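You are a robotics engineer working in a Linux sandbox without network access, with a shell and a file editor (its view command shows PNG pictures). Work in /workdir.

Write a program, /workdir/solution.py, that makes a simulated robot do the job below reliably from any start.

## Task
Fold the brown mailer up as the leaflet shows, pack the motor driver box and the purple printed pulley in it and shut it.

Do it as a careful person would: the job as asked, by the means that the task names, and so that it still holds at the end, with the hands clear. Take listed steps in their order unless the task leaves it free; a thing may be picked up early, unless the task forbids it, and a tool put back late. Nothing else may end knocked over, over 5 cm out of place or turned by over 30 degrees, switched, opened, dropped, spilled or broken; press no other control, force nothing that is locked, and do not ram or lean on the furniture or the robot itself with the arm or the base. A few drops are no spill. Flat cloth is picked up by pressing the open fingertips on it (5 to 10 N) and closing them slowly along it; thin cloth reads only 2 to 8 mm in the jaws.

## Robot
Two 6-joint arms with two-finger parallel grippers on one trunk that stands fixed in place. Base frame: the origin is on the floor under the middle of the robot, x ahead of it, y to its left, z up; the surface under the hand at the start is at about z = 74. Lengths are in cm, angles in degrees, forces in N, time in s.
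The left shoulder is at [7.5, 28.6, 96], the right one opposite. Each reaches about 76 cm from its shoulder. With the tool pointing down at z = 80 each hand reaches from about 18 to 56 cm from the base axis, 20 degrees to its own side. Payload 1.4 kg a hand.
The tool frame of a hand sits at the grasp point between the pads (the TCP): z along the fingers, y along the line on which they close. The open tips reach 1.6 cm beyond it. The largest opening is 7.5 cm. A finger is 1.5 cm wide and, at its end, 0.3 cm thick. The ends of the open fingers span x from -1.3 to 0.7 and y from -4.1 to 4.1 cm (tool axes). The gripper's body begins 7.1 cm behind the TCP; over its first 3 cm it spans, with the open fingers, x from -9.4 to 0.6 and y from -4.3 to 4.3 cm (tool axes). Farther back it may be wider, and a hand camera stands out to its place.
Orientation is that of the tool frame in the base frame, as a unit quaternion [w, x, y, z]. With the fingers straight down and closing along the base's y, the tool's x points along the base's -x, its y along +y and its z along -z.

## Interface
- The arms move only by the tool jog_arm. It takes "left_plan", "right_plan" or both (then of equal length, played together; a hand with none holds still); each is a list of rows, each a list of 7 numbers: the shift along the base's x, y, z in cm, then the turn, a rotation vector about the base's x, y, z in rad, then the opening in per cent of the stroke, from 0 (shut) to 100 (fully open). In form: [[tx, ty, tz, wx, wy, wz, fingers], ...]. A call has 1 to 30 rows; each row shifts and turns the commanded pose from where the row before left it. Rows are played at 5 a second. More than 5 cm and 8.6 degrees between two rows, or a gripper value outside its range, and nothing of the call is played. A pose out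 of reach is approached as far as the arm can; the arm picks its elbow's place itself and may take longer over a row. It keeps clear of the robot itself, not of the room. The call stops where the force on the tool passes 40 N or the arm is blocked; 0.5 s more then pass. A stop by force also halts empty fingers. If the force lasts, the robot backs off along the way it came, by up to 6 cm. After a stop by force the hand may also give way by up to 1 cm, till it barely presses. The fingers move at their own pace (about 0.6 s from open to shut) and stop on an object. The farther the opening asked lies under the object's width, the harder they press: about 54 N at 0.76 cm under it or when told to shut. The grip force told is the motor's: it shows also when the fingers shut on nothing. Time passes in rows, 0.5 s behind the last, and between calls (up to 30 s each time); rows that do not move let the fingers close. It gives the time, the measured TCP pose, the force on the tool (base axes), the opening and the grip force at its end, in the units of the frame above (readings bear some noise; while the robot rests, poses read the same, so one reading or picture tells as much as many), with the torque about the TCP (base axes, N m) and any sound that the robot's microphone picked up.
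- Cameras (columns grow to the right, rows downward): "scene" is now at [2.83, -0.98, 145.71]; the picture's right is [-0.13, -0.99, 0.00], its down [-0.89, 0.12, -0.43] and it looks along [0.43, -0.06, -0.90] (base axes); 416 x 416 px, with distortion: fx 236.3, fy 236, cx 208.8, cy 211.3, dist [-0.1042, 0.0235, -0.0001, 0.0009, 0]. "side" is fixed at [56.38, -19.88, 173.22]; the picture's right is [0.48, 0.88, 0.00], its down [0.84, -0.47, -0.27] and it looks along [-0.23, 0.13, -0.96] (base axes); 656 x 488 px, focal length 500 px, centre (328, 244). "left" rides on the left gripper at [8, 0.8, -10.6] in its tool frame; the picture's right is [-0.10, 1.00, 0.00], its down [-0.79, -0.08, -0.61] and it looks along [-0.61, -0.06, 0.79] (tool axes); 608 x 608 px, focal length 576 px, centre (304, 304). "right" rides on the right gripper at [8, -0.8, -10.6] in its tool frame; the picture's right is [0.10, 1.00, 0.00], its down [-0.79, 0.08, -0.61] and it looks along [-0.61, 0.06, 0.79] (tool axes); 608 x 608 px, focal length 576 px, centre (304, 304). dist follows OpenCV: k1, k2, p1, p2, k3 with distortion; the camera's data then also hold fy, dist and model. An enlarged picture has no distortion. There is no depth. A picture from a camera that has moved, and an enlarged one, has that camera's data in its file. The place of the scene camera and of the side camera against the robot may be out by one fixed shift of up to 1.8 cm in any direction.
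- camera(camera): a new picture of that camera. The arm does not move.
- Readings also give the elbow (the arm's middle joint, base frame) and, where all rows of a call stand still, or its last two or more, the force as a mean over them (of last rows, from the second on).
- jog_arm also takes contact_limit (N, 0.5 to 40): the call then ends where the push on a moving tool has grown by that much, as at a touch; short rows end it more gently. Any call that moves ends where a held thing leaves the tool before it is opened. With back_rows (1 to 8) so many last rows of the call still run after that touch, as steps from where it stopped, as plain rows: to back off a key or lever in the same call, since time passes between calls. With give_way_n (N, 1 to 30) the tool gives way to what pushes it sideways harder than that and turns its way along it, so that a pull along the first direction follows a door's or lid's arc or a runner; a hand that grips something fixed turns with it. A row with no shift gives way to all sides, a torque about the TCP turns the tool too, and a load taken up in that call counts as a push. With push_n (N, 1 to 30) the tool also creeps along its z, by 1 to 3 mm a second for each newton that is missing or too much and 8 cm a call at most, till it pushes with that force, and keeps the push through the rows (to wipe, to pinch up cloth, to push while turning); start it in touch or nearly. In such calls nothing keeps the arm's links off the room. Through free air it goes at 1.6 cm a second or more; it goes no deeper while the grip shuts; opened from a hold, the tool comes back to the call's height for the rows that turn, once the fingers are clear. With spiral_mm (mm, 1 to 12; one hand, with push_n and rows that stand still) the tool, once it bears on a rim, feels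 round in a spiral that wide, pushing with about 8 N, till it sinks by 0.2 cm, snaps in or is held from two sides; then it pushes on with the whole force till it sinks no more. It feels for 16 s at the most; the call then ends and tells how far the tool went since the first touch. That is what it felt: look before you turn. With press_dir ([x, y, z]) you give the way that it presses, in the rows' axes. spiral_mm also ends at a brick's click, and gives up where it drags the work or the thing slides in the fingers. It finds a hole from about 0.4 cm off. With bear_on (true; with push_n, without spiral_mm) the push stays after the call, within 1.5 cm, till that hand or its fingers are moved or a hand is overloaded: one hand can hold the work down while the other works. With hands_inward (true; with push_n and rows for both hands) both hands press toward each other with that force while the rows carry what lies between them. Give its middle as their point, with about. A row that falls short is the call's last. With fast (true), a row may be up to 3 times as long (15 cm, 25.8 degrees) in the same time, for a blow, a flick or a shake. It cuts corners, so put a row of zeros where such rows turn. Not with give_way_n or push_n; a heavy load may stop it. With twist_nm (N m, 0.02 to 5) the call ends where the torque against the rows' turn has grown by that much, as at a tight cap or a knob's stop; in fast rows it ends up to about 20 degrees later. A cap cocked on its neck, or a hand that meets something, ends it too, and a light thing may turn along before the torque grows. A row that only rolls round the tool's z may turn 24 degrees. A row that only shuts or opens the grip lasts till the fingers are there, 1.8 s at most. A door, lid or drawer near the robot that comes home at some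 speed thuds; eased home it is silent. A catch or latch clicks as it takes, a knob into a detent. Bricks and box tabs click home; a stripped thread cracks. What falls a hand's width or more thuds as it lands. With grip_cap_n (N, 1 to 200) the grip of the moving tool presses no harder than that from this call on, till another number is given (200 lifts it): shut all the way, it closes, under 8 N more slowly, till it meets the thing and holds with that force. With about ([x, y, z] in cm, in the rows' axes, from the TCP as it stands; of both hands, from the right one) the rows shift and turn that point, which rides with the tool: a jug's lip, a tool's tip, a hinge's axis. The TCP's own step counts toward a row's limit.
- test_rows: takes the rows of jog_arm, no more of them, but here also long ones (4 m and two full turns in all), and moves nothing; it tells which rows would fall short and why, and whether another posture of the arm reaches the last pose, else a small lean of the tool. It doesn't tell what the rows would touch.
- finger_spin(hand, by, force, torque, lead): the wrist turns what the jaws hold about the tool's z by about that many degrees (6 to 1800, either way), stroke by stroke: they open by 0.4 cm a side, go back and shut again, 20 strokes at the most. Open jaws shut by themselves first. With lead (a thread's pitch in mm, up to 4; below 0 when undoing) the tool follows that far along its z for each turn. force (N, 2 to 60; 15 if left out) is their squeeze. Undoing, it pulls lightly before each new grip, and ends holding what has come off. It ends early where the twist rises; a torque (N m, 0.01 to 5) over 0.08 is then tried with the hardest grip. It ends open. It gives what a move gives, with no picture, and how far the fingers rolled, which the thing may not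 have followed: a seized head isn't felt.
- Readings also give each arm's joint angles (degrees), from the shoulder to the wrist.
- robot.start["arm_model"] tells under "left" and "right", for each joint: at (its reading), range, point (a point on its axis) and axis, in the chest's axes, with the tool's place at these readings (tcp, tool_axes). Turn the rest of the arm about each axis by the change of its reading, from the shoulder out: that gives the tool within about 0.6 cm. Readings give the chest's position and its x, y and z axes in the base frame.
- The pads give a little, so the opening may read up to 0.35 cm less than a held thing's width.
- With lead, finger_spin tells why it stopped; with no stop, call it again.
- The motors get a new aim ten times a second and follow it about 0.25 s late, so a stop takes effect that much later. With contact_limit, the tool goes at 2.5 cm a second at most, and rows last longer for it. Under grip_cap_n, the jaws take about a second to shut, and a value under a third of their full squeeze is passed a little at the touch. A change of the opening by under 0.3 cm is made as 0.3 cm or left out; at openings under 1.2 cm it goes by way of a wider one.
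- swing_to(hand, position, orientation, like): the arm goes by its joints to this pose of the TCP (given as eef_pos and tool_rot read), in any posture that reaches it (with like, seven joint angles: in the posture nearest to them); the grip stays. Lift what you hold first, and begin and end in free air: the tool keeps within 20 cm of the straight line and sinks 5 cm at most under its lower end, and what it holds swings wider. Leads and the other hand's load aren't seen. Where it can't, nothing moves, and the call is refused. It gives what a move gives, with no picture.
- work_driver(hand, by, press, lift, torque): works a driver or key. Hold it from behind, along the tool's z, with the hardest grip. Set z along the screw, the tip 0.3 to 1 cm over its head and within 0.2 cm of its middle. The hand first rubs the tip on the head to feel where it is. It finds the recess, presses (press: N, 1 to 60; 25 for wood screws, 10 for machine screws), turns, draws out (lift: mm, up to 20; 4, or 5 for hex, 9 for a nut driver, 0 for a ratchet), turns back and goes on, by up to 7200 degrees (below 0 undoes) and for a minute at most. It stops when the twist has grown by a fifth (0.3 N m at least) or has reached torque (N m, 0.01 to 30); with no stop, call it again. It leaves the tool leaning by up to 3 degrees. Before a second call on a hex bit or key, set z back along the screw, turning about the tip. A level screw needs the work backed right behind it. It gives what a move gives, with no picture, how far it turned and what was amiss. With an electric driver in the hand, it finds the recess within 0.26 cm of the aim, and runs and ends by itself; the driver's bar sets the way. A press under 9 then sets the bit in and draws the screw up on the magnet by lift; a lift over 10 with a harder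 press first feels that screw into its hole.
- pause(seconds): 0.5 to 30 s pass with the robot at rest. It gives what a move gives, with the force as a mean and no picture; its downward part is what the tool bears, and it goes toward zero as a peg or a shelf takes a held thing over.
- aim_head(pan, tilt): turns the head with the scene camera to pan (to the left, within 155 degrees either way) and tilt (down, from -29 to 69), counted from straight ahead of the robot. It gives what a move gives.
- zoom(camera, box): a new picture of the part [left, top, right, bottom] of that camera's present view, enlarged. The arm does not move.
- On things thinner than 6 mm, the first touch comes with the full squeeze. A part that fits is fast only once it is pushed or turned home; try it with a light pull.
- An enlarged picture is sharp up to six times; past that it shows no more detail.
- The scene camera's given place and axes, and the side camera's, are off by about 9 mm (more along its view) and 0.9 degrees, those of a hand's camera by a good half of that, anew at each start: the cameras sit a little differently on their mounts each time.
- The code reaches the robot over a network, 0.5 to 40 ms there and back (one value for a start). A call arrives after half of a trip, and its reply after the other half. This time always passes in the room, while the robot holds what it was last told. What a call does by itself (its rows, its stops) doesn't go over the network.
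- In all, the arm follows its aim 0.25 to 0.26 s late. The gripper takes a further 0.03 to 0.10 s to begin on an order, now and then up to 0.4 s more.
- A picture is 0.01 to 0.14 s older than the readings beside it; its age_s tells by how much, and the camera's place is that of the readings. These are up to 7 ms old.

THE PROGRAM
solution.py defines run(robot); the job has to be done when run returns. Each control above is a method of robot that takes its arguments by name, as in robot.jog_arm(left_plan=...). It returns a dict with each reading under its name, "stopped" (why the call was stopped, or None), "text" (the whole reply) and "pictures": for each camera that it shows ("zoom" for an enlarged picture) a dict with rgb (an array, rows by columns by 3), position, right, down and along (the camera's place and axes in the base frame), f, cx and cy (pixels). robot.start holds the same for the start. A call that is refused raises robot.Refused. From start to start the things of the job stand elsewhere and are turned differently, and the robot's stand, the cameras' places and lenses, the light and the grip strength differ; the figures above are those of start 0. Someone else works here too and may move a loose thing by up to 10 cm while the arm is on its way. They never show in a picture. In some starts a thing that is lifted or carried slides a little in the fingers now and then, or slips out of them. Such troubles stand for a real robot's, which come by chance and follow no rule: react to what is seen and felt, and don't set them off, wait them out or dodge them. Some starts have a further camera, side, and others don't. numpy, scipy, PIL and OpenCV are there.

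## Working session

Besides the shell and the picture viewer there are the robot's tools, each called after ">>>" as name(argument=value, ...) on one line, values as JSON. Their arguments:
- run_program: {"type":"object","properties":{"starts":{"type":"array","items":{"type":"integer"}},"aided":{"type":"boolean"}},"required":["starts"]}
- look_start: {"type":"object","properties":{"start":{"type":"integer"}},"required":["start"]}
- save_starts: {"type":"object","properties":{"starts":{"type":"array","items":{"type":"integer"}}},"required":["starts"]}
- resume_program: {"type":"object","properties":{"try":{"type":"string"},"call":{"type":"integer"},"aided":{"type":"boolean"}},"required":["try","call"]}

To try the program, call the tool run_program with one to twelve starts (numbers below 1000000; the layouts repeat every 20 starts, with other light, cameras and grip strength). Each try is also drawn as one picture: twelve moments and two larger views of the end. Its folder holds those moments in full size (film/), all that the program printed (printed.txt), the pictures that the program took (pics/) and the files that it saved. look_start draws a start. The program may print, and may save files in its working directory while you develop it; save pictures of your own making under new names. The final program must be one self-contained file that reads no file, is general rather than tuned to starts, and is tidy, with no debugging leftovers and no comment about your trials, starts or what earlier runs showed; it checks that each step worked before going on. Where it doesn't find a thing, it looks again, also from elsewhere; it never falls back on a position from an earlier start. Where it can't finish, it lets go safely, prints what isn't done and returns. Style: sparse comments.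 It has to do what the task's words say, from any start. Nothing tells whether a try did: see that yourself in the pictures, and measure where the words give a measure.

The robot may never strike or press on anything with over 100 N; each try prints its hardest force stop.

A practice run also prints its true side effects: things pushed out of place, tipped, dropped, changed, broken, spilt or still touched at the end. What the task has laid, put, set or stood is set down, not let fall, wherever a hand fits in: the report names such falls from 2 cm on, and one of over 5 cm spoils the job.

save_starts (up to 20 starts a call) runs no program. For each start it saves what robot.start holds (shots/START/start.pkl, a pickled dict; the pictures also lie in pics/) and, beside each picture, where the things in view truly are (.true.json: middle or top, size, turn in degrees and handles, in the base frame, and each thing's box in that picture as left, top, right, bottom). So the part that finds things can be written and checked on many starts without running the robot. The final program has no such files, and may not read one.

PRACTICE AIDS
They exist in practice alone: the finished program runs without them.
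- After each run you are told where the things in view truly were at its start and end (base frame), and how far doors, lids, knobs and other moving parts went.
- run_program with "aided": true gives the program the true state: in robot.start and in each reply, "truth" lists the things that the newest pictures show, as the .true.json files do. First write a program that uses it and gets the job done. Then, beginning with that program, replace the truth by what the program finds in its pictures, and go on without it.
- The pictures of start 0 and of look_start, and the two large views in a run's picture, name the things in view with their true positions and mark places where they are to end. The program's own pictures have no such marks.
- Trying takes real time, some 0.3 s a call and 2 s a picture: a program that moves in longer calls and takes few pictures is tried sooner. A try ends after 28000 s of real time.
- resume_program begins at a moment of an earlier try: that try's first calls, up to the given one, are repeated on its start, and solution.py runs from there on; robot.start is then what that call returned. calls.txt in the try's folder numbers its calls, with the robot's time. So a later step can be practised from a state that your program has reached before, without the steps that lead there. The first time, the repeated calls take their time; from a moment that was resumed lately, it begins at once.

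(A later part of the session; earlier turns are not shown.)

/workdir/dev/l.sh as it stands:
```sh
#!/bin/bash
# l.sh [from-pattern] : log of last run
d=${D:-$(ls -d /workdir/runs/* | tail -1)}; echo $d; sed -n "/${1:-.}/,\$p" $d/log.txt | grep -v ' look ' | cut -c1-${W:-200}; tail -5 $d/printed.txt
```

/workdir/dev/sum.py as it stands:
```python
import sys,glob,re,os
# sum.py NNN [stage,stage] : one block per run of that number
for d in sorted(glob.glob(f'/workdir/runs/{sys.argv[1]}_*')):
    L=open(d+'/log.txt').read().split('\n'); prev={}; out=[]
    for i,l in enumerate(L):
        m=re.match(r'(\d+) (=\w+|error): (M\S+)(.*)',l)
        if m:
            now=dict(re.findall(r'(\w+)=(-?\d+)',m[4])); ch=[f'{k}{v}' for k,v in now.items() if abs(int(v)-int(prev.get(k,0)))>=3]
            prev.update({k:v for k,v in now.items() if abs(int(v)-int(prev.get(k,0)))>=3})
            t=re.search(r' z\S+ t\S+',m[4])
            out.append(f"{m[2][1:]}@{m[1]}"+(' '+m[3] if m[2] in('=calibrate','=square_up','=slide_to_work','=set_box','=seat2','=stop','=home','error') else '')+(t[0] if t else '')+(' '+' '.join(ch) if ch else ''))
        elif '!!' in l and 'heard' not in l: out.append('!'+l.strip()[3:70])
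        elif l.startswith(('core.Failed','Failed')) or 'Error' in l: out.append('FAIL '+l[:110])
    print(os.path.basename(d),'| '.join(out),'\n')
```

>>> run_program(starts=[0,3,5,12,14,18], aided=true)

```text
start 0: the program ran to its end; ended at 518 s after 352 calls; force stops 0; side effects: none; picture: runs/075_start0/film.png
truly, at the start (base frame, cm): brown mailer middle [30.0, -4.5, 74.1], turned -104.0 degrees; motor driver box middle [47.5, 23.6, 74.9], turned 25.0 degrees; brown mailer inside top [30.4, -4.6, 74.3], turned -104.0 degrees; purple printed pulley middle [46.8, -41.5, 74.8], turned -176.0 degrees; brown mailer right back ear middle [35.2, -17.5, 74.1], turned to 0.0 degrees (shut 90.0, open 0.0); brown mailer right lid wing middle [43.6, -18.6, 74.1], turned to 0.0 degrees (shut 90.0, open 0.0); brown mailer right inner wall middle [25.4, -22.7, 74.1], turned to 0.0 degrees (shut 90.0, open 0.0); brown mailer right wall top middle [26.2, -19.6, 74.1], turned to 0.0 degrees (shut 90.0, open 0.0); brown mailer right outer wall middle [27.0, -16.4, 74.1], turned to -0.0 degrees (shut 90.0, open 0.0); brown mailer left front ear middle [24.8, 8.5, 74.1], turned to -0.0 degrees (shut 90.0, open 0.0); brown mailer left outer wall middle [33.0, 7.4, 74.1], turned to -0.0 degrees (shut 90.0, open 0.0); brown mailer left wall top middle [33.8, 10.6, 74.1], turned to 0.0 degrees (shut 90.0, open 0.0); brown mailer front wall middle [21.9, -2.5, 74.1], turned to 0.0 degrees (shut 90.0, open 0.0); brown mailer left inner wall middle [34.6, 13.8, 74.1], turned to 0.0 degrees (shut 90.0, open 0.0); brown mailer left back ear middle [40.7, 4.5, 74.1], turned to 0.0 degrees (shut 90.0, open 0.0); brown mailer lid middle [46.1, -8.5,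 74.1], turned to -0.0 degrees (shut 90.0, open 0.0)
truly, at the end (base frame, cm): brown mailer middle [53.6, -4.8, 74.1], turned -92.0 degrees; motor driver box middle [54.4, -1.2, 75.2], turned -2.0 degrees; brown mailer inside top [54.0, -4.8, 74.3], turned -92.0 degrees; purple printed pulley middle [50.6, -8.2, 75.1], turned -164.0 degrees; brown mailer right lid wing middle [54.2, -13.1, 83.7], turned to 87.8 degrees (shut 90.0, open 0.0); brown mailer right wall top middle [53.3, -13.8, 80.1], turned to 80.4 degrees (shut 90.0, open 0.0); brown mailer right outer wall middle [53.3, -14.1, 77.1], turned to 89.6 degrees (shut 90.0, open 0.0); brown mailer right back ear middle [56.2, -13.9, 76.9], turned to 89.5 degrees (shut 90.0, open 0.0); brown mailer right inner wall middle [53.3, -13.4, 77.3], turned to 98.8 degrees (shut 90.0, open 0.0); brown mailer right front ear middle [50.2, -13.7, 77.0], turned to 89.5 degrees (shut 90.0, open 0.0); brown mailer left lid wing middle [54.8, 3.5, 83.7], turned to 88.1 degrees (shut 90.0, open 0.0); mailer leaflet middle [69.3, -19.2, 87.3], turned -91.0 degrees; brown mailer left wall top middle [54.0, 4.2, 80.1], turned to 80.2 degrees (shut 90.0, open 0.0); brown mailer tuck flap middle [52.6, -4.7, 91.5], turned to 1.4 degrees (shut 90.0, open 0.0); brown mailer left front ear middle [51.0, 4.4, 77.0], turned to 89.5 degrees (shut 90.0, open 0.0); brown mailer left outer wall middle [54.0, 4.6, 77.1], turned to 89.6 degrees (shut 90.0, open 0.0)
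truly, parts that move: brown mailer right back ear turns from 90 (shut) to 0 (open) degrees: 0 at the start, -53 to 158.9 on the way, 89.5 at the end; brown mailer right lid wing turns from 90 (shut) to 0 (open) degrees: 0 at the start, -21 to 165 on the way, 87.8 at the end; brown mailer right inner wall turns from 90 (shut) to 0 (open) degrees: 0 at the start, 0 to 109.8 on the way, 98.8 at the end; brown mailer right wall top turns from 90 (shut) to 0 (open) degrees: 0 at the start, 0 to 97 on the way, 80.4 at the end; brown mailer right outer wall turns from 90 (shut) to 0 (open) degrees: -0 at the start, -0 to 90.4 on the way, 89.6 at the end; brown mailer left front ear turns from 90 (shut) to 0 (open) degrees: -0 at the start, -1 to 159.8 on the way, 89.5 at the end; brown mailer left outer wall turns from 90 (shut) to 0 (open) degrees: -0 at the start, -0 to 90.4 on the way, 89.6 at the end; brown mailer left wall top turns from 90 (shut) to 0 (open) degrees: 0 at the start, -0.2 to 99.2 on the way, 80.2 at the end

start 3: the program ran to its end; ended at 250 s after 170 calls; force stops 0; side effects: post box is still touched; post box front is still touched; post box left side is still touched; post box left inner is still touched; picture: runs/075_start3/film.png
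truly, at the start (base frame, cm): brown mailer middle [30.6, 7.0, 74.1], turned -103.0 degrees; motor driver box middle [47.5, 45.5, 74.9], turned 92.0 degrees; brown mailer inside top [31.0, 6.9, 74.3], turned -103.0 degrees; purple printed pulley middle [45.7, -17.6, 74.8], turned 167.0 degrees; teal t-shirt middle [56.9, -37.0, 77.5], its own corners (two of the hem, then the upper outer ends) [[48.8, -36.6, 74.2], [56.4, -34.7, 74.1], [58.5, -46.9, 74.1], [50.8, -29.7, 74.3]], the middle of its top edge [66.1, -42.3, 74.2], 17% lying open; brown mailer left inner wall middle [34.9, 25.3, 74.1], turned to 0.0 degrees (shut 90.0, open 0.0); brown mailer left front ear middle [25.2, 20.0, 74.1], turned to -0.0 degrees (shut 90.0, open 0.0); brown mailer left wall top middle [34.2, 22.2, 74.1], turned to 0.0 degrees (shut 90.0, open 0.0); napkin middle [54.6, 58.8, 76.2], its own corners [[44.9, 60.8, 75.0], [49.1, 50.5, 74.1], [51.6, 51.9, 74.1], [65.3, 68.3, 74.1]], 23% lying open; brown mailer right inner wall middle [26.2, -11.3, 74.1], turned to 0.0 degrees (shut 90.0, open 0.0); brown mailer left outer wall middle [33.4, 19.0, 74.1], turned to -0.0 degrees (shut 90.0, open 0.0); brown mailer right wall top middle [27.0, -8.1, 74.1], turned to 0.0 degrees (shut 90.0, open 0.0); brown mailer right lid wing middle [44.3, -6.9, 74.1], turned to 0.0 degrees (shut 90.0, open 0.0); brown mailer right back ear middle [36.0, -5.9, 74.1], turned to 0.0 degrees (shut 90.0, open 0.0)
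truly, at the end (base frame, cm): brown mailer middle [36.7, 7.4, 74.3], turned -88.0 degrees; motor driver box middle [47.5, 45.5, 74.9], turned 92.0 degrees; brown mailer inside top [37.1, 7.4, 74.4], turned -88.0 degrees; purple printed pulley middle [45.7, -17.6, 74.8], turned 167.0 degrees; brown mailer left inner wall middle [36.5, 15.1, 77.4], turned to 72.5 degrees (shut 90.0, open 0.0); brown mailer left outer wall middle [36.5, 16.7, 77.3], turned to 90.4 degrees (shut 90.0, open 0.0); brown mailer left wall top middle [36.6, 16.3, 80.2], turned to 89.3 degrees (shut 90.0, open 0.0); brown mailer left front ear middle [33.3, 16.3, 77.3], turned to 90.0 degrees (shut 90.0, open 0.0); brown mailer left back ear middle [39.8, 16.5, 77.3], turned to 90.0 degrees (shut 90.0, open 0.0); brown mailer right front ear middle [31.6, -4.1, 77.2], turned to 1.5 degrees (shut 90.0, open 0.0); brown mailer front wall middle [31.2, 7.2, 77.3], turned to 86.8 degrees (shut 90.0, open 0.0); brown mailer right outer wall middle [37.1, -4.9, 74.3], turned to 0.8 degrees (shut 90.0, open 0.0); brown mailer back wall middle [42.5, 7.6, 77.1], turned to 84.3 degrees (shut 90.0, open 0.0); brown mailer left lid wing middle [43.0, 17.9, 85.3], turned to 0.6 degrees (shut 90.0, open 0.0); brown mailer right wall top middle [37.2, -8.2, 74.3], turned to 1.2 degrees (shut 90.0, open 0.0); brown mailer right back ear middle [43.5, -3.6, 76.9], turned to -18.3 degrees (shut 90.0, open 0.0)
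truly, parts that move: brown mailer left inner wall turns from 90 (shut) to 0 (open) degrees: 0 at the start, 0 to 72.5 on the way, 72.5 at the end; brown mailer left front ear turns from 90 (shut) to 0 (open) degrees: -0 at the start, -0 to 160.2 on the way, 90 at the end; brown mailer left wall top turns from 90 (shut) to 0 (open) degrees: 0 at the start, 0 to 90.7 on the way, 89.3 at the end; brown mailer right inner wall turns from 90 (shut) to 0 (open) degrees: 0 at the start, 0 to 2.1 on the way, 1.4 at the end; brown mailer left outer wall turns from 90 (shut) to 0 (open) degrees: -0 at the start, -0.1 to 90.4 on the way, 90.4 at the end; brown mailer right wall top turns from 90 (shut) to 0 (open) degrees: 0 at the start, -0.2 to 6.8 on the way, 1.2 at the end; brown mailer right lid wing turns from 90 (shut) to 0 (open) degrees: 0 at the start, 0 to 0.1 on the way, 0.1 at the end; brown mailer right back ear turns from 90 (shut) to 0 (open) degrees: 0 at the start, -55 to 0.1 on the way, -18.3 at the end

start 5: the program ran to its end; ended at 379 s after 256 calls; force stops 0; side effects: post driver is still touched; picture: runs/075_start5/film.png
truly, at the start (base frame, cm): brown mailer middle [35.8, 8.4, 74.1], turned -66.0 degrees; motor driver box middle [47.6, 39.5, 74.9], turned 67.0 degrees; brown mailer inside top [36.2, 8.5, 74.3], turned -66.0 degrees; purple printed pulley middle [51.0, -24.0, 74.8], turned 170.0 degrees; teal t-shirt middle [61.9, -42.0, 77.5], its own corners (two of the hem, then the upper outer ends) [[53.8, -41.6, 74.2], [61.4, -39.7, 74.1], [63.5, -51.9, 74.1], [55.8, -34.7, 74.3]], the middle of its top edge [71.1, -47.3, 74.2], 17% lying open; brown mailer left inner wall middle [28.3, 25.6, 74.1],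 turned to 0.0 degrees (shut 90.0, open 0.0); brown mailer left wall top middle [29.6, 22.6, 74.1], turned to 0.0 degrees (shut 90.0, open 0.0); brown mailer left outer wall middle [30.9, 19.6, 74.1], turned to -0.0 degrees (shut 90.0, open 0.0); brown mailer left back ear middle [38.8, 22.1, 74.1], turned to 0.0 degrees (shut 90.0, open 0.0); brown mailer left front ear middle [23.7, 15.5, 74.1], turned to -0.0 degrees (shut 90.0, open 0.0); brown mailer left lid wing middle [46.9, 24.5, 74.1], turned to 0.0 degrees (shut 90.0, open 0.0); napkin middle [59.6, 53.8, 76.2], its own corners [[49.9, 55.8, 75.0], [54.1, 45.5, 74.1], [56.6, 46.9, 74.1], [70.3, 63.3, 74.1]], 23% lying open; brown mailer right inner wall middle [43.4, -8.9, 74.1], turned to 0.0 degrees (shut 90.0, open 0.0)
truly, at the end (base frame, cm): brown mailer middle [37.0, 7.6, 74.1], turned -89.0 degrees; motor driver box middle [36.6, 14.0, 82.7], turned 1.0 degrees; brown mailer inside top [37.4, 7.6, 74.3], turned -89.0 degrees; purple printed pulley middle [51.0, -24.0, 74.8], turned 170.0 degrees; brown mailer right wall top middle [37.1, -1.4, 80.1], turned to 79.9 degrees (shut 90.0, open 0.0); brown mailer left wall top middle [36.9, 16.6, 80.1], turned to 80.5 degrees (shut 90.0, open 0.0); brown mailer right lid wing middle [42.8, -2.7, 85.3], turned to 0.1 degrees (shut 90.0, open 0.0); brown mailer right inner wall middle [37.1, -1.0, 77.3], turned to 99.3 degrees (shut 90.0, open 0.0); brown mailer left inner wall middle [36.9, 16.2, 77.3], turned to 98.7 degrees (shut 90.0, open 0.0); brown mailer right outer wall middle [37.1, -1.8, 77.1], turned to 89.6 degrees (shut 90.0, open 0.0); brown mailer left front ear middle [33.8, 16.6, 77.0], turned to 89.5 degrees (shut 90.0, open 0.0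); brown mailer left outer wall middle [36.9, 16.9, 77.1], turned to 89.6 degrees (shut 90.0, open 0.0); brown mailer right front ear middle [34.0, -1.4, 77.0], turned to 89.5 degrees (shut 90.0, open 0.0); brown mailer right back ear middle [40.1, -1.4, 77.0], turned to 89.5 degrees (shut 90.0, open 0.0); brown mailer left lid wing middle [42.5, 18.0, 85.3], turned to 1.5 degrees (shut 90.0, open 0.0); brown mailer left back ear middle [40.0, 16.6, 77.0], turned to 89.5 degrees (shut 90.0, open 0.0)
truly, parts that move: brown mailer left inner wall turns from 90 (shut) to 0 (open) degrees: 0 at the start, 0 to 111 on the way, 98.7 at the end; brown mailer left wall top turns from 90 (shut) to 0 (open) degrees: 0 at the start, 0 to 99.2 on the way, 80.5 at the end; brown mailer left outer wall turns from 90 (shut) to 0 (open) degrees: -0 at the start, -0.1 to 90.4 on the way, 89.6 at the end; brown mailer left back ear turns from 90 (shut) to 0 (open) degrees: 0 at the start, -57.9 to 159.3 on the way, 89.5 at the end; brown mailer left front ear turns from 90 (shut) to 0 (open) degrees: -0 at the start, -0 to 159.8 on the way, 89.5 at the end; brown mailer left lid wing turns from 90 (shut) to 0 (open) degrees: 0 at the start, -19.3 to 47.8 on the way, 1.5 at the end; brown mailer right inner wall turns from 90 (shut) to 0 (open) degrees: 0 at the start, 0 to 110.2 on the way, 99.3 at the end; brown mailer back wall turns from 90 (shut) to 0 (open) degrees: -0 at the start, -0 to 158.1 on the way, 89.2 at the end

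start 12: the program ran to its end; ended at 115 s after 78 calls; force stops 0; side effects: post box lid is still touched; picture: runs/075_start12/film.png
truly, at the start (base frame, cm): brown mailer middle [40.8, 1.6, 74.1], turned -110.0 degrees; motor driver box middle [51.8, 31.0, 74.9], turned 36.0 degrees; brown mailer inside top [41.1, 1.5, 74.3], turned -110.0 degrees; purple printed pulley middle [54.3, -26.8, 74.8], turned -155.0 degrees; brown mailer right front ear middle [29.2, -6.3, 74.1], turned to -0.0 degrees (shut 90.0, open 0.0); brown mailer right wall top middle [35.5, -13.0, 74.1], turned to 0.0 degrees (shut 90.0, open 0.0); brown mailer right outer wall middle [36.6, -9.9, 74.1], turned to -0.0 degrees (shut 90.0, open 0.0); brown mailer right inner wall middle [34.4, -16.1, 74.1], turned to 0.0 degrees (shut 90.0, open 0.0); brown mailer right back ear middle [44.6, -11.8, 74.1], turned to 0.0 degrees (shut 90.0, open 0.0); brown mailer left front ear middle [36.9, 15.1, 74.1], turned to -0.0 degrees (shut 90.0, open 0.0); brown mailer front wall middle [32.9, 4.5, 74.1], turned to 0.0 degrees (shut 90.0, open 0.0); brown mailer left outer wall middle [44.9, 13.2, 74.1], turned to -0.0 degrees (shut 90.0, open 0.0); brown mailer back wall middle [48.6, -1.2, 74.1], turned to -0.0 degrees (shut 90.0, open 0.0); brown mailer left wall top middle [46.0, 16.3, 74.1], turned to 0.0 degrees (shut 90.0, open 0.0); brown mailer left inner wall middle [47.1, 19.3, 74.1], turned to 0.0 degrees (shut 90.0, open 0.0); brown mailer right lid wing middle [52.9, -13.7, 74.1], turned to 0.0 degrees (shut 90.0, open 0.0)
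truly, at the end (base frame, cm): brown mailer middle [34.8, 1.4, 74.2], turned -96.0 degrees; motor driver box middle [51.8, 31.0, 74.9], turned 36.0 degrees; brown mailer inside top [35.2, 1.3, 74.3], turned -96.0 degrees; purple printed pulley middle [54.3, -26.8, 74.8], turned -155.0 degrees; brown mailer right lid wing middle [50.1, -10.7, 74.2], turned to 0.1 degrees (shut 90.0, open 0.0); brown mailer lid middle [51.2, -0.4, 74.1], turned to -0.0 degrees (shut 90.0, open 0.0); brown mailer left lid wing middle [52.4, 9.8, 74.2], turned to 0.0 degrees (shut 90.0, open 0.0); brown mailer left back ear middle [44.2, 11.8, 74.2], turned to 0.0 degrees (shut 90.0, open 0.0); brown mailer right back ear middle [41.7, -10.8, 74.2], turned to 0.0 degrees (shut 90.0, open 0.0); brown mailer tuck flap middle [59.0, -1.3, 74.2], turned to 0.1 degrees (shut 90.0, open 0.0); brown mailer back wall middle [43.1, 0.4, 74.2], turned to -0.0 degrees (shut 90.0, open 0.0); brown mailer left outer wall middle [36.1, 13.6, 74.2], turned to 0.0 degrees (shut 90.0, open 0.0); brown mailer left wall top middle [36.5, 16.9, 74.2], turned to 0.1 degrees (shut 90.0, open 0.0); brown mailer left inner wall middle [36.8, 20.1, 74.2], turned to -0.0 degrees (shut 90.0, open 0.0); brown mailer right outer wall middle [33.4, -10.9, 74.2], turned to 0.0 degrees (shut 90.0, open 0.0); brown mailer right wall top middle [33.1, -14.1, 74.2], turned to 0.1 degrees (shut 90.0, open 0.0)
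truly, parts that move: brown mailer right front ear turns from 90 (shut) to 0 (open) degrees: -0 at the start, -0 to -0 on the way, 0 at the end; brown mailer right wall top turns from 90 (shut) to 0 (open) degrees: 0 at the start, 0 to 0.1 on the way, 0.1 at the end; brown mailer right outer wall turns from 90 (shut) to 0 (open) degrees: -0 at the start, -0 to -0 on the way, 0 at the end; brown mailer right inner wall turns from 90 (shut) to 0 (open) degrees: 0 at the start, 0 to 0 on the way, -0 at the end; brown mailer right back ear turns from 90 (shut) to 0 (open) degrees: 0 at the start, 0 to 0 on the way, 0 at the end; brown mailer left front ear turns from 90 (shut) to 0 (open) degrees: -0 at the start, -0 to -0 on the way, 0 at the end; brown mailer front wall turns from 90 (shut) to 0 (open) degrees: 0 at the start, 0 to 0 on the way, 0 at the end; brown mailer left outer wall turns from 90 (shut) to 0 (open) degrees: -0 at the start, -0 to -0 on the way, 0 at the end

start 14: the program ran to its end; ended at 153 s after 103 calls; force stops 0; side effects: none; picture: runs/075_start14/film.png
truly, at the start (base frame, cm): brown mailer middle [39.6, 1.4, 74.1], turned -73.0 degrees; motor driver box middle [48.8, 35.6, 74.9], turned -36.0 degrees; brown mailer inside top [39.9, 1.5, 74.3], turned -73.0 degrees; purple printed pulley middle [54.1, -23.8, 74.8], turned -164.0 degrees; teal t-shirt middle [66.9, -42.0, 77.5], its own corners (two of the hem, then the upper outer ends) [[58.8, -41.6, 74.2], [66.4, -39.8, 74.1], [68.5, -51.9, 74.1], [60.8, -34.7, 74.3]], the middle of its top edge [76.1, -47.3, 74.2], 17% lying open; brown mailer left inner wall middle [34.1, 19.4, 74.1], turned to 0.0 degrees (shut 90.0, open 0.0); brown mailer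 right inner wall middle [45.0, -16.7, 74.1], turned to 0.0 degrees (shut 90.0, open 0.0); brown mailer left wall top middle [35.1, 16.3, 74.1], turned to 0.0 degrees (shut 90.0, open 0.0); brown mailer right wall top middle [44.0, -13.6, 74.1], turned to 0.0 degrees (shut 90.0, open 0.0); brown mailer right front ear middle [35.0, -11.9, 74.1], turned to -0.0 degrees (shut 90.0, open 0.0); brown mailer left outer wall middle [36.0, 13.1, 74.1], turned to -0.0 degrees (shut 90.0, open 0.0)
truly, at the end (base frame, cm): brown mailer middle [35.8, 4.7, 74.2], turned -89.0 degrees; motor driver box middle [48.8, 35.6, 74.9], turned -36.0 degrees; brown mailer inside top [36.2, 4.7, 74.3], turned -89.0 degrees; purple printed pulley middle [54.1, -23.8, 74.8], turned -164.0 degrees; brown mailer left back ear middle [43.9, 16.2, 74.2], turned to 0.1 degrees (shut 90.0, open 0.0); brown mailer left lid wing middle [52.3, 15.3, 74.3], turned to 4.1 degrees (shut 90.0, open 0.0); brown mailer left inner wall middle [35.6, 23.5, 74.2], turned to -0.0 degrees (shut 90.0, open 0.0); brown mailer left wall top middle [35.6, 20.3, 74.2], turned to 0.1 degrees (shut 90.0, open 0.0); brown mailer left outer wall middle [35.7, 17.0, 74.2], turned to 0.0 degrees (shut 90.0, open 0.0); brown mailer back wall middle [44.2, 4.8, 74.2], turned to 0.0 degrees (shut 90.0, open 0.0); brown mailer lid middle [52.4, 4.9, 74.2], turned to -0.0 degrees (shut 90.0, open 0.0); brown mailer left front ear middle [27.5, 15.9, 74.2], turned to 0.1 degrees (shut 90.0, open 0.0); brown mailer tuck flap middle [60.2, 5.1, 74.2], turned to 0.0 degrees (shut 90.0, open 0.0); brown mailer front wall middle [27.5, 4.6, 74.2], turned to 0.0 degrees (shut 90.0, open 0.0); brown mailer right inner wall middle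 [36.1, -14.1, 74.2], turned to 0.1 degrees (shut 90.0, open 0.0); brown mailer right lid wing middle [52.6, -5.4, 74.2], turned to 0.1 degrees (shut 90.0, open 0.0)
truly, parts that move: brown mailer left inner wall turns from 90 (shut) to 0 (open) degrees: 0 at the start, 0 to 0 on the way, -0 at the end; brown mailer right inner wall turns from 90 (shut) to 0 (open) degrees: 0 at the start, 0 to 0.1 on the way, 0.1 at the end; brown mailer left wall top turns from 90 (shut) to 0 (open) degrees: 0 at the start, 0 to 0.1 on the way, 0.1 at the end; brown mailer right wall top turns from 90 (shut) to 0 (open) degrees: 0 at the start, -0.1 to 0.1 on the way, -0.1 at the end; brown mailer right front ear turns from 90 (shut) to 0 (open) degrees: -0 at the start, -0 to -0 on the way, 0 at the end; brown mailer left outer wall turns from 90 (shut) to 0 (open) degrees: -0 at the start, -0 to -0 on the way, 0 at the end; brown mailer left front ear turns from 90 (shut) to 0 (open) degrees: -0 at the start, -0 to 0.1 on the way, 0.1 at the end; brown mailer left back ear turns from 90 (shut) to 0 (open) degrees: 0 at the start, 0 to 0.1 on the way, 0.1 at the end

start 18: the program ran to its end; ended at 151 s after 104 calls; force stops 1, the hardest at 40 N; side effects: post box left inner is still touched; picture: runs/075_start18/film.png
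truly, at the start (base frame, cm): brown mailer middle [32.0, -2.1, 74.1], turned -119.0 degrees; motor driver box middle [41.3, 27.0, 74.9], turned -141.0 degrees; brown mailer inside top [32.3, -2.3, 74.3], turned -119.0 degrees; purple printed pulley middle [44.2, -35.9, 74.8], turned -170.0 degrees; brown mailer left front ear middle [30.4, 11.8, 74.1], turned to -0.0 degrees (shut 90.0, open 0.0); brown mailer right back ear middle [33.6, -16.0, 74.1], turned to 0.0 degrees (shut 90.0, open 0.0); brown mailer right lid wing middle [41.4, -19.3, 74.1], turned to 0.0 degrees (shut 90.0, open 0.0); brown mailer left outer wall middle [38.0, 8.6, 74.1], turned to -0.0 degrees (shut 90.0, open 0.0); brown mailer left wall top middle [39.6, 11.5, 74.1], turned to 0.0 degrees (shut 90.0, open 0.0); brown mailer left inner wall middle [41.2, 14.3, 74.1], turned to 0.0 degrees (shut 90.0, open 0.0); brown mailer right outer wall middle [25.9, -12.8, 74.1], turned to -0.0 degrees (shut 90.0, open 0.0); brown mailer back wall middle [39.3, -6.2, 74.1], turned to -0.0 degrees (shut 90.0, open 0.0); brown mailer right wall top middle [24.3, -15.7, 74.1], turned to 0.0 degrees (shut 90.0, open 0.0); brown mailer front wall middle [24.7, 2.0, 74.1], turned to 0.0 degrees (shut 90.0, open 0.0); brown mailer lid middle [46.4, -10.2, 74.1], turned to -0.0 degrees (shut 90.0, open 0.0); brown mailer right inner wall middle [22.8, -18.5, 74.1], turned to 0.0 degrees (shut 90.0, open 0.0)
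truly, at the end (base frame, cm): brown mailer middle [32.5, -3.9, 74.2], turned -92.0 degrees; motor driver box middle [41.3, 27.0, 74.9], turned -141.0 degrees; brown mailer inside top [32.9, -3.9, 74.3], turned -92.0 degrees; purple printed pulley middle [44.2, -35.9, 74.8], turned -170.0 degrees; brown mailer left inner wall middle [33.2, 14.9, 74.2], turned to 0.0 degrees (shut 90.0, open 0.0); brown mailer left wall top middle [33.0, 11.7, 74.2], turned to -0.0 degrees (shut 90.0, open 0.0); brown mailer left outer wall middle [32.9, 8.4, 74.2], turned to -0.0 degrees (shut 90.0, open 0.0); brown mailer right lid wing middle [48.7, -14.9, 74.2], turned to 2.0 degrees (shut 90.0, open 0.0); brown mailer left back ear middle [41.1, 7.1, 74.2], turned to 0.1 degrees (shut 90.0, open 0.0); brown mailer left front ear middle [24.7, 7.7, 74.2], turned to 0.0 degrees (shut 90.0, open 0.0); brown mailer right back ear middle [40.3, -15.6, 74.2], turned to 0.0 degrees (shut 90.0, open 0.0); brown mailer tuck flap middle [56.8, -4.8, 74.2], turned to 0.0 degrees (shut 90.0, open 0.0); brown mailer lid middle [49.0, -4.5, 74.2], turned to -0.0 degrees (shut 90.0, open 0.0); brown mailer left lid wing middle [49.4, 5.8, 74.2], turned to 0.2 degrees (shut 90.0, open 0.0); brown mailer back wall middle [40.8, -4.2, 74.2], turned to -0.0 degrees (shut 90.0, open 0.0); brown mailer front wall middle [24.2, -3.6, 74.2], turned to 0.0 degrees (shut 90.0, open 0.0)
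truly, parts that move: brown mailer left front ear turns from 90 (shut) to 0 (open) degrees: -0 at the start, -0 to -0 on the way, 0 at the end; brown mailer right back ear turns from 90 (shut) to 0 (open) degrees: 0 at the start, 0 to 0 on the way, 0 at the end; brown mailer right lid wing turns from 90 (shut) to 0 (open) degrees: 0 at the start, 0 to 2.2 on the way, 2 at the end; brown mailer left outer wall turns from 90 (shut) to 0 (open) degrees: -0 at the start, -0 to -0 on the way, -0 at the end; brown mailer left wall top turns from 90 (shut) to 0 (open) degrees: 0 at the start, 0 to 0.1 on the way, -0 at the end; brown mailer left inner wall turns from 90 (shut) to 0 (open) degrees: 0 at the start, 0 to 0 on the way, 0 at the end; brown mailer right outer wall turns from 90 (shut) to 0 (open) degrees: -0 at the start, -0 to -0 on the way, 0 at the end; brown mailer back wall turns from 90 (shut) to 0 (open) degrees: -0 at the start, -0 to -0 on the way, -0 at the end
```

```bash
cd /workdir && python3 dev/sum.py 075 | cut -c1-1700
```

```text
075_start0 calibrate@55 M30.0,-4.5,-14| lanes@56| square_up@66 M30.1,-7.2,-4| take_wing@83 Rwing48| slide_to_work@93 M34.6,-6.3,-2 back28 lid5 Rwing24| crease_back@111 back92 Lbe-31 lid13 Rbe-31| raise_front@128 z0.5 t5 back83 front81 Lbe-16 lid9 Rbe-23 Rwing-2| set_box@132 M37.4,-7.2,0 z0.4 t4| ears1@150 z0.2 t2 back80 front85 Rbe82 Rfe82| nudge1@155 z0.2 t2 back91| raise1@165 z0.1 t2 back86 Rbe88 Rfe88 Rinner6 Router79 Rtop7| !172 ['stopped in row 7 (right hand): the held thing left the tool; | roll1@180 front88 Rinner100 Router90 Rtop80| seat1@187 back91| change_hands@197 z0.1 t2 back86 lid-3| ears2@215 Lbe82 Lfe82| raise2@225 z0.1 t2 Lbe88 Lfe89 Linner6 Louter80 Ltop7| roll2@240 Linner99 Louter90 Ltop80| seat2@249 M35.8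,-4.6,8| pack1@268 back89| pack2@284| wing1@298 Lwing49| sq1@304 Lwing88| wing2@322 lid3 Rwing49| sq2@328 Rwing88| tuck@340 z2.3 t24 lid32 tuck3| lid@351 lid27| !352 ['right OOR: row 13 (row 13: joint 4 at its end (1 is at the sh| FAIL core.Failed: an arm was stopped on its way 

075_start12 !25 ["left OOR: row 3 (row 3: the arm can't take that pose from this| !46 ['right OOR: row 2 (row 2: joint 4 at its end (1 is at the shoul| calibrate@47 M40.8,1.6,-20| lanes@48| square_up@74 M34.8,1.4,-6| !78 ["left OOR: row 10 (row 10: the arm can't take that pose from th| FAIL core.Failed: an arm was stopped on its way 

075_start14 !31 ['left OOR: row 2 (row 2: joint 4 at its end (1 is at the should| calibrate@51 M39.6,1.4,17| lanes@52| square_up@62 M35.2,5.1,7| take_wing@79 Lwing4| slide_to_work@89 M35.5,4.8,2| crease_back@102| !103 ['left OOR: row 2 (row 2: joint 4 at its end (1 is at the shoul| FAIL core.Failed: an arm was stopped: out of reach 

075_start18 calibrate@53 M32.0,-2.1,-29| lanes@54| square_up@72 M32.4,-4.1,-5| take_wing@89| slide_to_work@99 M32.5,-3.8,-2| !104 ['stopped in row 4 (right hand): the force on the tool passed i| FAIL core.Failed: an arm was stopped: stopped in row 4 (right hand): the force on the tool passed its limit at 40 N 

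075_start3 calibrate@55 M30.6,7.0,-13| lanes@56| square_up@66 M30.6,8.0,-4| take_wing@84 Lwing48| slide_to_work@94 M34.2,7.1,4 back29 Lwing24| crease_back@112 back91 Lbe-32 Rbe-32| raise_front@129 z0.3 t4 back88 front83 Lbe-24 Rbe-18| set_box@133 M36.9,7.5,2 z0.2 t3| ears1@151 z0.1 t2 back80 front86 Lbe78 Lfe83| nudge1@156 z0.1 t2 back91| raise1@166 back83 Lbe87 Lfe88 Linner6 Louter79 Ltop7| !170 ['stopped in row 2 (left hand): the held thing left the tool; t| FAIL core.Failed: an arm was stopped: stopped in row 2 (left hand): the held thing left the tool; the commanded pos 

075_start5 calibrate@49 M35.8,8.4,24| lanes@50| square_up@60 M34.8,8.1,8| take_wing@77 Lwing48| slide_to_work@87 M34.5,7.0,4 back28 Lwing24| crease_back@105 back92 Lbe-34 Rbe-34| raise_front@122 back85 front88 Lbe-25 Rbe-19| set_box@126 M37.4,7.7,2| ears1@144 back80 Lbe81 Lfe82| nudge1@149 back92 Lwing2| raise1@159 back86 Lbe88 Lfe88 Linner6 Louter80 Ltop7| !166 ['stopped in row 8 (left hand): the held thing left the tool; t| roll1@174 Linner101 Louter90 Ltop79| seat1@181| change_hands@191| ears2@209 Rbe80 Rfe83| raise2@219 Rbe88 Rfe88 Rinner6 Router78 Rtop7| !226 ['stopped in row 5 (right hand): the held thing left the tool; | roll2@234 Rinner99 Router90 Rtop80| seat2@243 M37.0,7.7,1| !256 ['left OOR: row 8 (row 8: the arm would meet the other arm; sho| FAIL core.Failed: an arm was stopped: out of reach 
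```

```bash
cd /workdir && for s in 14 18 5; do sed -n '/=square_up/,/=take_wing/p' runs/075_start$s/log.txt | grep -v '^CK' | cut -c1-170; echo; done
```

```text
62 =square_up: M35.2,5.1,7 
64 hold13: | r 15.9,-4.9,-0.4 e6.9,5.1,10.0 r13,-13,0 F-3,-1,25 w7.5 f+/T-0.9 f+/lid*@1 f-/T-0.6 f-/back0.3@1 f-/lid*@1
67 pry_wi51: | l 17.2,9.4,0.7 e0.6,5.6,-1.0 r9,-0,2 F1,11,-0 w6.1 f+/T-0.2 f+/Lwing*@0
68 pry_wi54: Lwing=20 | l 17.2,9.1,2.5 e0.3,5.6,-1.7 r11,1,2 F-2,10,-1 w6.0 f+/Lwing*@0
69 pry_wi54: Lwing=5 | l 16.4,3.5,4.5 e-0.5,0.2,-0.4 r2,0,-1 F0,1,0 w6.0 
70 pry_wi59: | l 17.6,11.2,4.2 e-0.1,-0.3,0.0 r0,-0,-0 F-8,1,-0 w6.0 
71 releas17: M35.1,5.0,6 | r 15.9,-4.7,2.9 e-0.1,-0.1,-0.7 r0,1,-0 F3,1,-2 w7.5 
73 hold13: | r 2.7,-1.7,0.3 e3.9,4.0,5.1 r10,-7,1 F-2,-2,16 w2.5 f+/T-0.1 f+/base*@0 f-/T-0.1 f-/base*@0
76 pinch_71: M35.4,4.8,3 | l 17.6,11.2,1.4 e0.6,2.1,-0.4 r4,-1,1 F-3,4,2 w4.0 f+/T-0.1 f+/Lwing*@0
77 pinch_72: M35.5,4.8,2 | l 17.1,10.7,1.5 e0.4,0.6,0.4 r2,-1,1 F-0,0,0 w0.9 
78 pinch_73: | l 17.0,10.4,1.2 e0.2,0.1,0.4 r1,-1,0 F1,-0,0 w0.0 
79 =take_wing: M35.5,4.8,2 Lwing=4 

72 =square_up: M32.4,-4.1,-5 
74 hold13: | l 16.2,5.0,-0.2 e6.9,-5.1,9.0 r-13,-12,0 F-2,1,24 w7.4 f+/T-0.6 f+/lid*@1 f-/T-0.5 f-/lid*@0
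77 pry_wi51: | r 17.1,-9.3,0.7 e0.1,-5.1,-1.2 r-9,0,-2 F1,-10,1 w6.0 f+/T-0.3 f+/Rwing*@0
78 pry_wi54: Rwing=2 | r 17.3,-6.9,3.1 e0.1,-3.2,-1.3 r-6,0,-2 F8,0,-2 w6.0 
79 pry_wi54: | r 16.6,-3.9,4.2 e-0.6,-0.2,-0.6 r-1,1,0 F2,1,-1 w6.0 
80 pry_wi59: | r 17.5,-11.4,3.6 e-0.2,0.1,-0.3 r0,0,-0 F3,1,0 w6.0 
81 releas17: M32.3,-4.1,-5 | l 15.9,5.1,3.2 e-0.3,0.1,-0.6 r-0,1,-0 F-5,1,-1 w7.5 
83 hold13: | l 2.8,1.9,0.4 e3.8,-4.1,4.7 r-10,-7,-1 F1,1,18 w2.5 f+/T+0.0 f+/base*@0 f-/T+0.0 f-/base*@0
86 pinch_71: M32.4,-3.9,-3 | r 17.5,-11.0,1.1 e0.1,-2.2,-0.7 r-3,0,-1 F1,-6,-0 w4.0 f+/T-0.3 f+/Rwing*@0
87 pinch_72: M32.5,-3.8,-2 | r 17.2,-10.2,1.3 e0.1,-0.4,0.2 r-1,-0,-0 F-0,-2,1 w1.0 
88 pinch_73: | r 17.1,-10.2,0.9 e-0.0,-0.1,0.1 r-1,-0,-0 F-1,0,1 w0.0 
89 =take_wing: M32.5,-3.8,-2 Rwing=2 

60 =square_up: M34.8,8.1,8 
62 hold13: | r 15.8,-5.3,-0.6 e6.9,5.2,10.3 r14,-13,1 F-4,-1,24 w7.5 f+/T-1.1 f+/lid*@1 f-/T-0.9 f-/back0.1@1 f-/lid*@1
65 pry_wi51: | l 17.3,9.5,0.8 e0.6,5.6,-0.8 r9,0,2 F0,12,2 w6.1 f+/T-0.2 f+/Lwing*@0
66 pry_wi54: Lwing=14 | l 17.3,9.4,2.0 e0.3,5.8,-2.1 r11,1,2 F1,10,-0 w6.1 f+/Lwing*@0
67 pry_wi54: Lwing=32 | l 17.3,8.9,3.4 e0.3,5.2,-1.5 r10,0,2 F-8,9,1 w6.0 f+/Lwing*@0
68 pry_wi59: Lwing=13 | l 17.6,11.4,3.1 e-0.1,-0.0,-0.3 r-0,0,0 F-1,1,0 w6.0 
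69 releas17: | r 15.5,-5.5,2.7 e-0.2,-0.2,-0.7 r0,1,0 F-7,-3,-0 w7.5 
71 hold13: | r 2.4,-2.0,0.1 e3.8,4.1,5.4 r10,-7,1 F1,1,18 w2.5 f+/T-0.3 f+/base*@0 f-/T-0.2 f-/base*@0
74 pinch_71: Lwing=23 | l 17.8,9.2,1.3 e0.0,1.3,-0.5 r2,-0,0 F-1,2,-0 w4.0 f+/T-0.2 f+/Lwing*@2
75 pinch_72: Lwing=37 | l 17.9,9.1,0.8 e0.1,0.5,-0.3 r1,-0,0 F-0,1,-0 w1.0 f+/T+0.3 f+/Lwing*@3 f-/Lwing0.2@0
76 pinch_73: Lwing=48 | l 17.9,9.0,1.0 e0.1,0.1,0.1 r0,-0,0 F1,-1,0 w0.2 f+/Lwing*@2 f-/Lwing*@2
77 =take_wing: M34.8,8.1,8 Lwing=48 
```

```bash
cd /workdir && sed -n '/=sq2/,/=lid/p' runs/075_start0/log.txt | grep -v '^CK' | cut -c1-170; echo; sed -n '/=raise1/,$p' runs/075_start3/log.txt | grep -v '^CK' | cut -c1-170 | head -8;  echo; sed -n '/=seat2/,$p' runs/075_start5/log.txt | grep -v '^CK' | cut -c1-170 | head -12; D=runs/066_start10 W=170 dev/l.sh | grep -A8 'crease7\|crease6' | tail -12
```

```text
328 =sq2: M38.0,-3.9,-2 back=90? front=90 Lbe=90 Lfe=90 Linner=99 Lwing=88 Louter=90 Ltop=80 lid=3? Rbe=90 Rfe=90? Rinner=99 Rwing=88 Router=90 Rtop=80 
329 leave_28: | l -5.5,5.1,3.0 e0.0,-0.0,0.1 r0,0,-0 F2,-3,0 w0.2 f+/front*@2 f-/front*@2
330 leave_29: | l -5.5,5.1,3.0 e0.0,-0.0,0.1 r-0,0,-0 F0,-0,0 w2.5 
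331 leave_30: lid=0 | l -3.1,20.9,11.7 e-0.1,-0.1,-0.3 r0,-0,0 F-1,-1,0 w2.5 
335 crease67: | l 5.1,3.5,18.3 e-0.1,-0.0,-0.0 r-0,-0,-0 F-6,2,-1 w4.1 
336 crease68: M38.1,-3.9,-3 | l 5.0,3.5,18.3 e-0.1,-0.1,-0.0 r-0,0,-0 F-2,1,0 w0.2 f+/tuck*@2 f-/tuck0.1@2
337 crease69: M38.5,-4.1,-3 z0.3 t4 lid=13 tuck=15 | l 3.3,3.6,17.9 e0.7,-1.2,2.5 r-3,-3,-0 F1,-0,8 w0.2 f-/tuck*@3
338 crease70: M50.2,-4.5,-4 z2.4 t24 lid=40 tuck=11 | l -9.2,3.3,15.0 e0.2,-0.6,0.9 r-3,-0,-1 F1,-3,-0 w0.2 
339 crease71: M49.9,-4.3,-2 z2.3 t24 lid=32 tuck=3 | l -8.3,3.6,16.6 e0.4,-0.3,0.6 r-2,-1,1 F-1,1,-1 w0.2 
340 =tuck: M49.9,-4.3,-2 z2.3 t24 back=91 front=90 Lbe=90 Lfe=90 Linner=99 Lwing=88 Louter=90 Ltop=80 lid=32 Rbe=90? Rfe=90? Rinner=99? Rwing=88 Router=90? Rtop=80 tuck=3
341 crease74: M47.8,-4.2,-1 z1.3 t15 tuck=-4 | l -5.7,3.7,17.0 e1.5,-1.0,2.4 r-4,-5,1 F-1,2,1 w0.2 
343 crease77: M50.4,-5.1,-3 lid=45 tuck=6 | l -4.0,3.9,14.2 e0.6,-1.8,2.3 r-5,-3,-1 F-1,-2,4 w0.2 f+/tuck*@2 f-/tuck0.2@3
344 crease77: M50.4,-4.5,-2 z0.3 t3 lid=51 | l -5.8,3.7,13.4 e0.3,-1.3,1.5 r-4,-1,-0 F3,-1,0 w0.2 f+/tuck*@1
345 crease77: M50.4,-4.5,-2 z0.8 t8 lid=55 | l -7.1,3.7,12.6 e0.3,-0.8,1.1 r-3,-1,-1 F-0,-1,5 w0.2 f+/tuck0.1@2
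346 crease77: M50.3,-4.4,-1 z0.9 t9 lid=57 | l -7.7,3.7,12.0 e0.3,-0.7,1.0 r-3,-1,0 F0,1,2 w0.2 
347 crease78: M53.4,-4.7,-2 z1.8 t17 lid=40 | l -7.4,3.7,15.4 e-0.3,-0.2,-0.7 r0,1,-0 F-1,-1,-0 w0.2 
348 crease79: M53.6,-4.8,-2 z1.0 t11 lid=33 tuck=2 | l -7.4,3.9,15.6 e-0.2,-0.1,-0.5 r1,0,-0 F-0,0,-0 w6.0 
349 crease80: M53.6,-4.8,-2 lid=27 | l -7.5,12.8,15.9 e-0.1,-0.2,-0.2 r0,0,0 F3,-4,-1 w6.0 
351 =lid: M53.6,-4.8,-2 back=91 front=90 Lbe=90 Lfe=90 Linner=99 Lwing=88 Louter=90 Ltop=80 lid=27 Rbe=90? Rfe=90? Rinner=99? Rwing=88 Router=90? Rtop=80 

166 =raise1: M36.8,7.4,2 back=83 front=86 Lbe=87 Lfe=88 Linner=6 Louter=79 Ltop=7 Rbe=-18 Rfe=2 
167 roll_s93: Lbe=90 Lfe=90 Linner=13 Louter=90 Ltop=70 | l -0.3,7.2,6.1 e0.2,0.1,0.5 r-0,-0,-0 F0,1,3 w5.8 f-/Linner*@0
168 roll_s94: Linner=46 Ltop=89 | l 0.0,7.4,3.7 e0.5,-0.4,0.8 r-1,-1,-0 F-3,2,4 w4.0 f+/Lfear0.2@1 f+/Louter*@1 f+/Ltop*@2 f-/Linner0.2@0
169 roll_s95: Linner=64 | l -0.0,8.0,2.5 e0.5,-0.4,0.7 r-1,-1,0 F0,0,0 w3.7 f+/Lfear0.2@3 f+/Lbear0.3@1 f+/Louter*@2 f+/Ltop*@3 f-/Linner0.3@0
   !! 170 ['stopped in row 2 (left hand): the held thing left the tool; the commanded pose is now the measured one']
170 roll_s97: M36.7,7.4,2 Linner=72 | l 0.1,8.4,2.6 e0.0,0.0,0.0 r0,0,0 F2,-1,-1 w3.0 f+/Lfear0.3@3 f+/Louter*@3 f+/Ltop*@3 f-/Linner0.2@0
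r().both(goals,*a,**k)
         ~~~~~~~~~~~~^^^^^^^^^^^^^^

243 =seat2: M37.0,7.7,1 back=88? front=89 Lbe=90 Lfe=90 Linner=100 Lwing=2? Louter=90 Ltop=81 Rbe=90 Rfe=90 Rinner=99 Router=90 Rtop=80 
244 steady12: M37.0,7.6,1 | l -0.5,8.8,2.5 e-0.2,0.2,-0.0 r1,0,0 F-1,1,1 w0.9 f+/Lfear0.1@2 f+/Lbear0.2@1 f+/Louter*@2 f+/Ltop*@3 f-/Ltop0.3@3 f-/Linner0.2@2
246 let_go14: | l -0.5,8.6,10.2 e-0.1,0.0,-0.3 r0,1,-0 F-2,2,-3 w3.5 
247 let_go15: | l -3.0,22.0,11.9 e0.0,-0.1,-0.1 r0,-0,-0 F3,-1,-1 w7.5 
251 pick34: | l 10.8,30.8,0.8 e0.0,-0.0,0.2 r-0,-0,-0 F0,-0,1 w7.5 
253 pick36: | l 10.4,30.8,2.5 e-0.4,-0.1,-0.6 r-1,1,-0 F-2,-0,-2 w4.7 
254 put48: | l -1.8,17.2,2.9 e-0.2,0.1,-0.2 r0,1,0 F2,1,1 w4.7 
   !! 256 ['left OOR: row 8 (row 8: the arm would meet the other arm; short by 0.7 cm and 0.
256 put50: | l -1.3,6.3,8.3 e0.0,0.0,0.0 r0,0,0 F-2,1,-0 w4.7 
~^^^^^^^^^^^^^^^^^^^^^^^^^^
  File "/workdir/dev/tools.py", line 34, in both
    try: super().both(goals,*a,**k)
361 crease63: M39.8,-7.3,-2 tuck=37 | l 2.0,3.9,18.1 e1.7,-1.9,3.9 r-5,-7,-1 F-3,2,2 w0.2 f+/tuck*@1 f-/tuck0.3@2
363 =tuck: M39.8,-7.3,-2 back=91 front=90 Lbe=90 Lfe=90? Linner=99 Lwing=91 Louter=90 Ltop=80 lid=6 Rbe=90? Rfe=90? Rinner=99 Rwing=90 Router=90? Rtop=80 tuck=37 
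CK tuck call 363 clock 513 real 29
364 crease68: M39.8,-7.4,-1 lid=3 tuck=50 | l 2.1,3.7,17.8 e1.6,-1.4,4.0 r-5,-6,1 F1,-0,7 w0.2 f+/tuck*@1 f-/tuck0.3@2
365 crease68: lid=11 | l 0.2,3.8,17.4 e1.2,-1.1,3.4 r-5,-5,0 F4,-2,4 w0.2 f+/tuck*@1 f-/tuck0.2@2
366 crease68: M39.7,-7.4,-1 lid=20 | l -1.6,3.8,16.6 e0.8,-0.5,2.6 r-3,-4,1 F2,-2,4 w0.2 f+/tuck*@1 f-/tuck0.1@1
367 crease68: M39.7,-7.5,-1 lid=28 tuck=45 | l -3.1,3.8,15.8 e0.6,-0.4,2.4 r-3,-3,1 F1,0,6 w0.2 f+/tuck*@1 f-/tuck0.1@1
368 crease69: M39.9,-7.7,-2 lid=17 tuck=50 | l -0.8,4.0,17.0 e0.1,0.1,0.8 r-1,-2,0 F-1,0,1 w0.2 f+/tuck*@1 f-/tuck*@1
369 crease70: tuck=40 | l -0.8,4.0,16.9 e0.1,0.1,0.7 r-1,-1,0 F-0,1,-1 w2.5 f+/tuck*@2
370 crease71: M39.8,-0.2,-3 | l -0.6,5.2,17.0 e0.1,-0.1,0.8 r-1,-1,-0 F2,-3,0 w2.5 f+/tuck0.1@2
372 =lid: M39.8,-0.2,-3 back=91 front=90 Lbe=90 Lfe=90? Linner=99? Lwing=91 Louter=90 Ltop=80 lid=16 Rbe=90? Rfe=90? Rinner=99 Rwing=90 Router=90 Rtop=80 tuck=40 
CK lid call 372 clock 522 real 20
```

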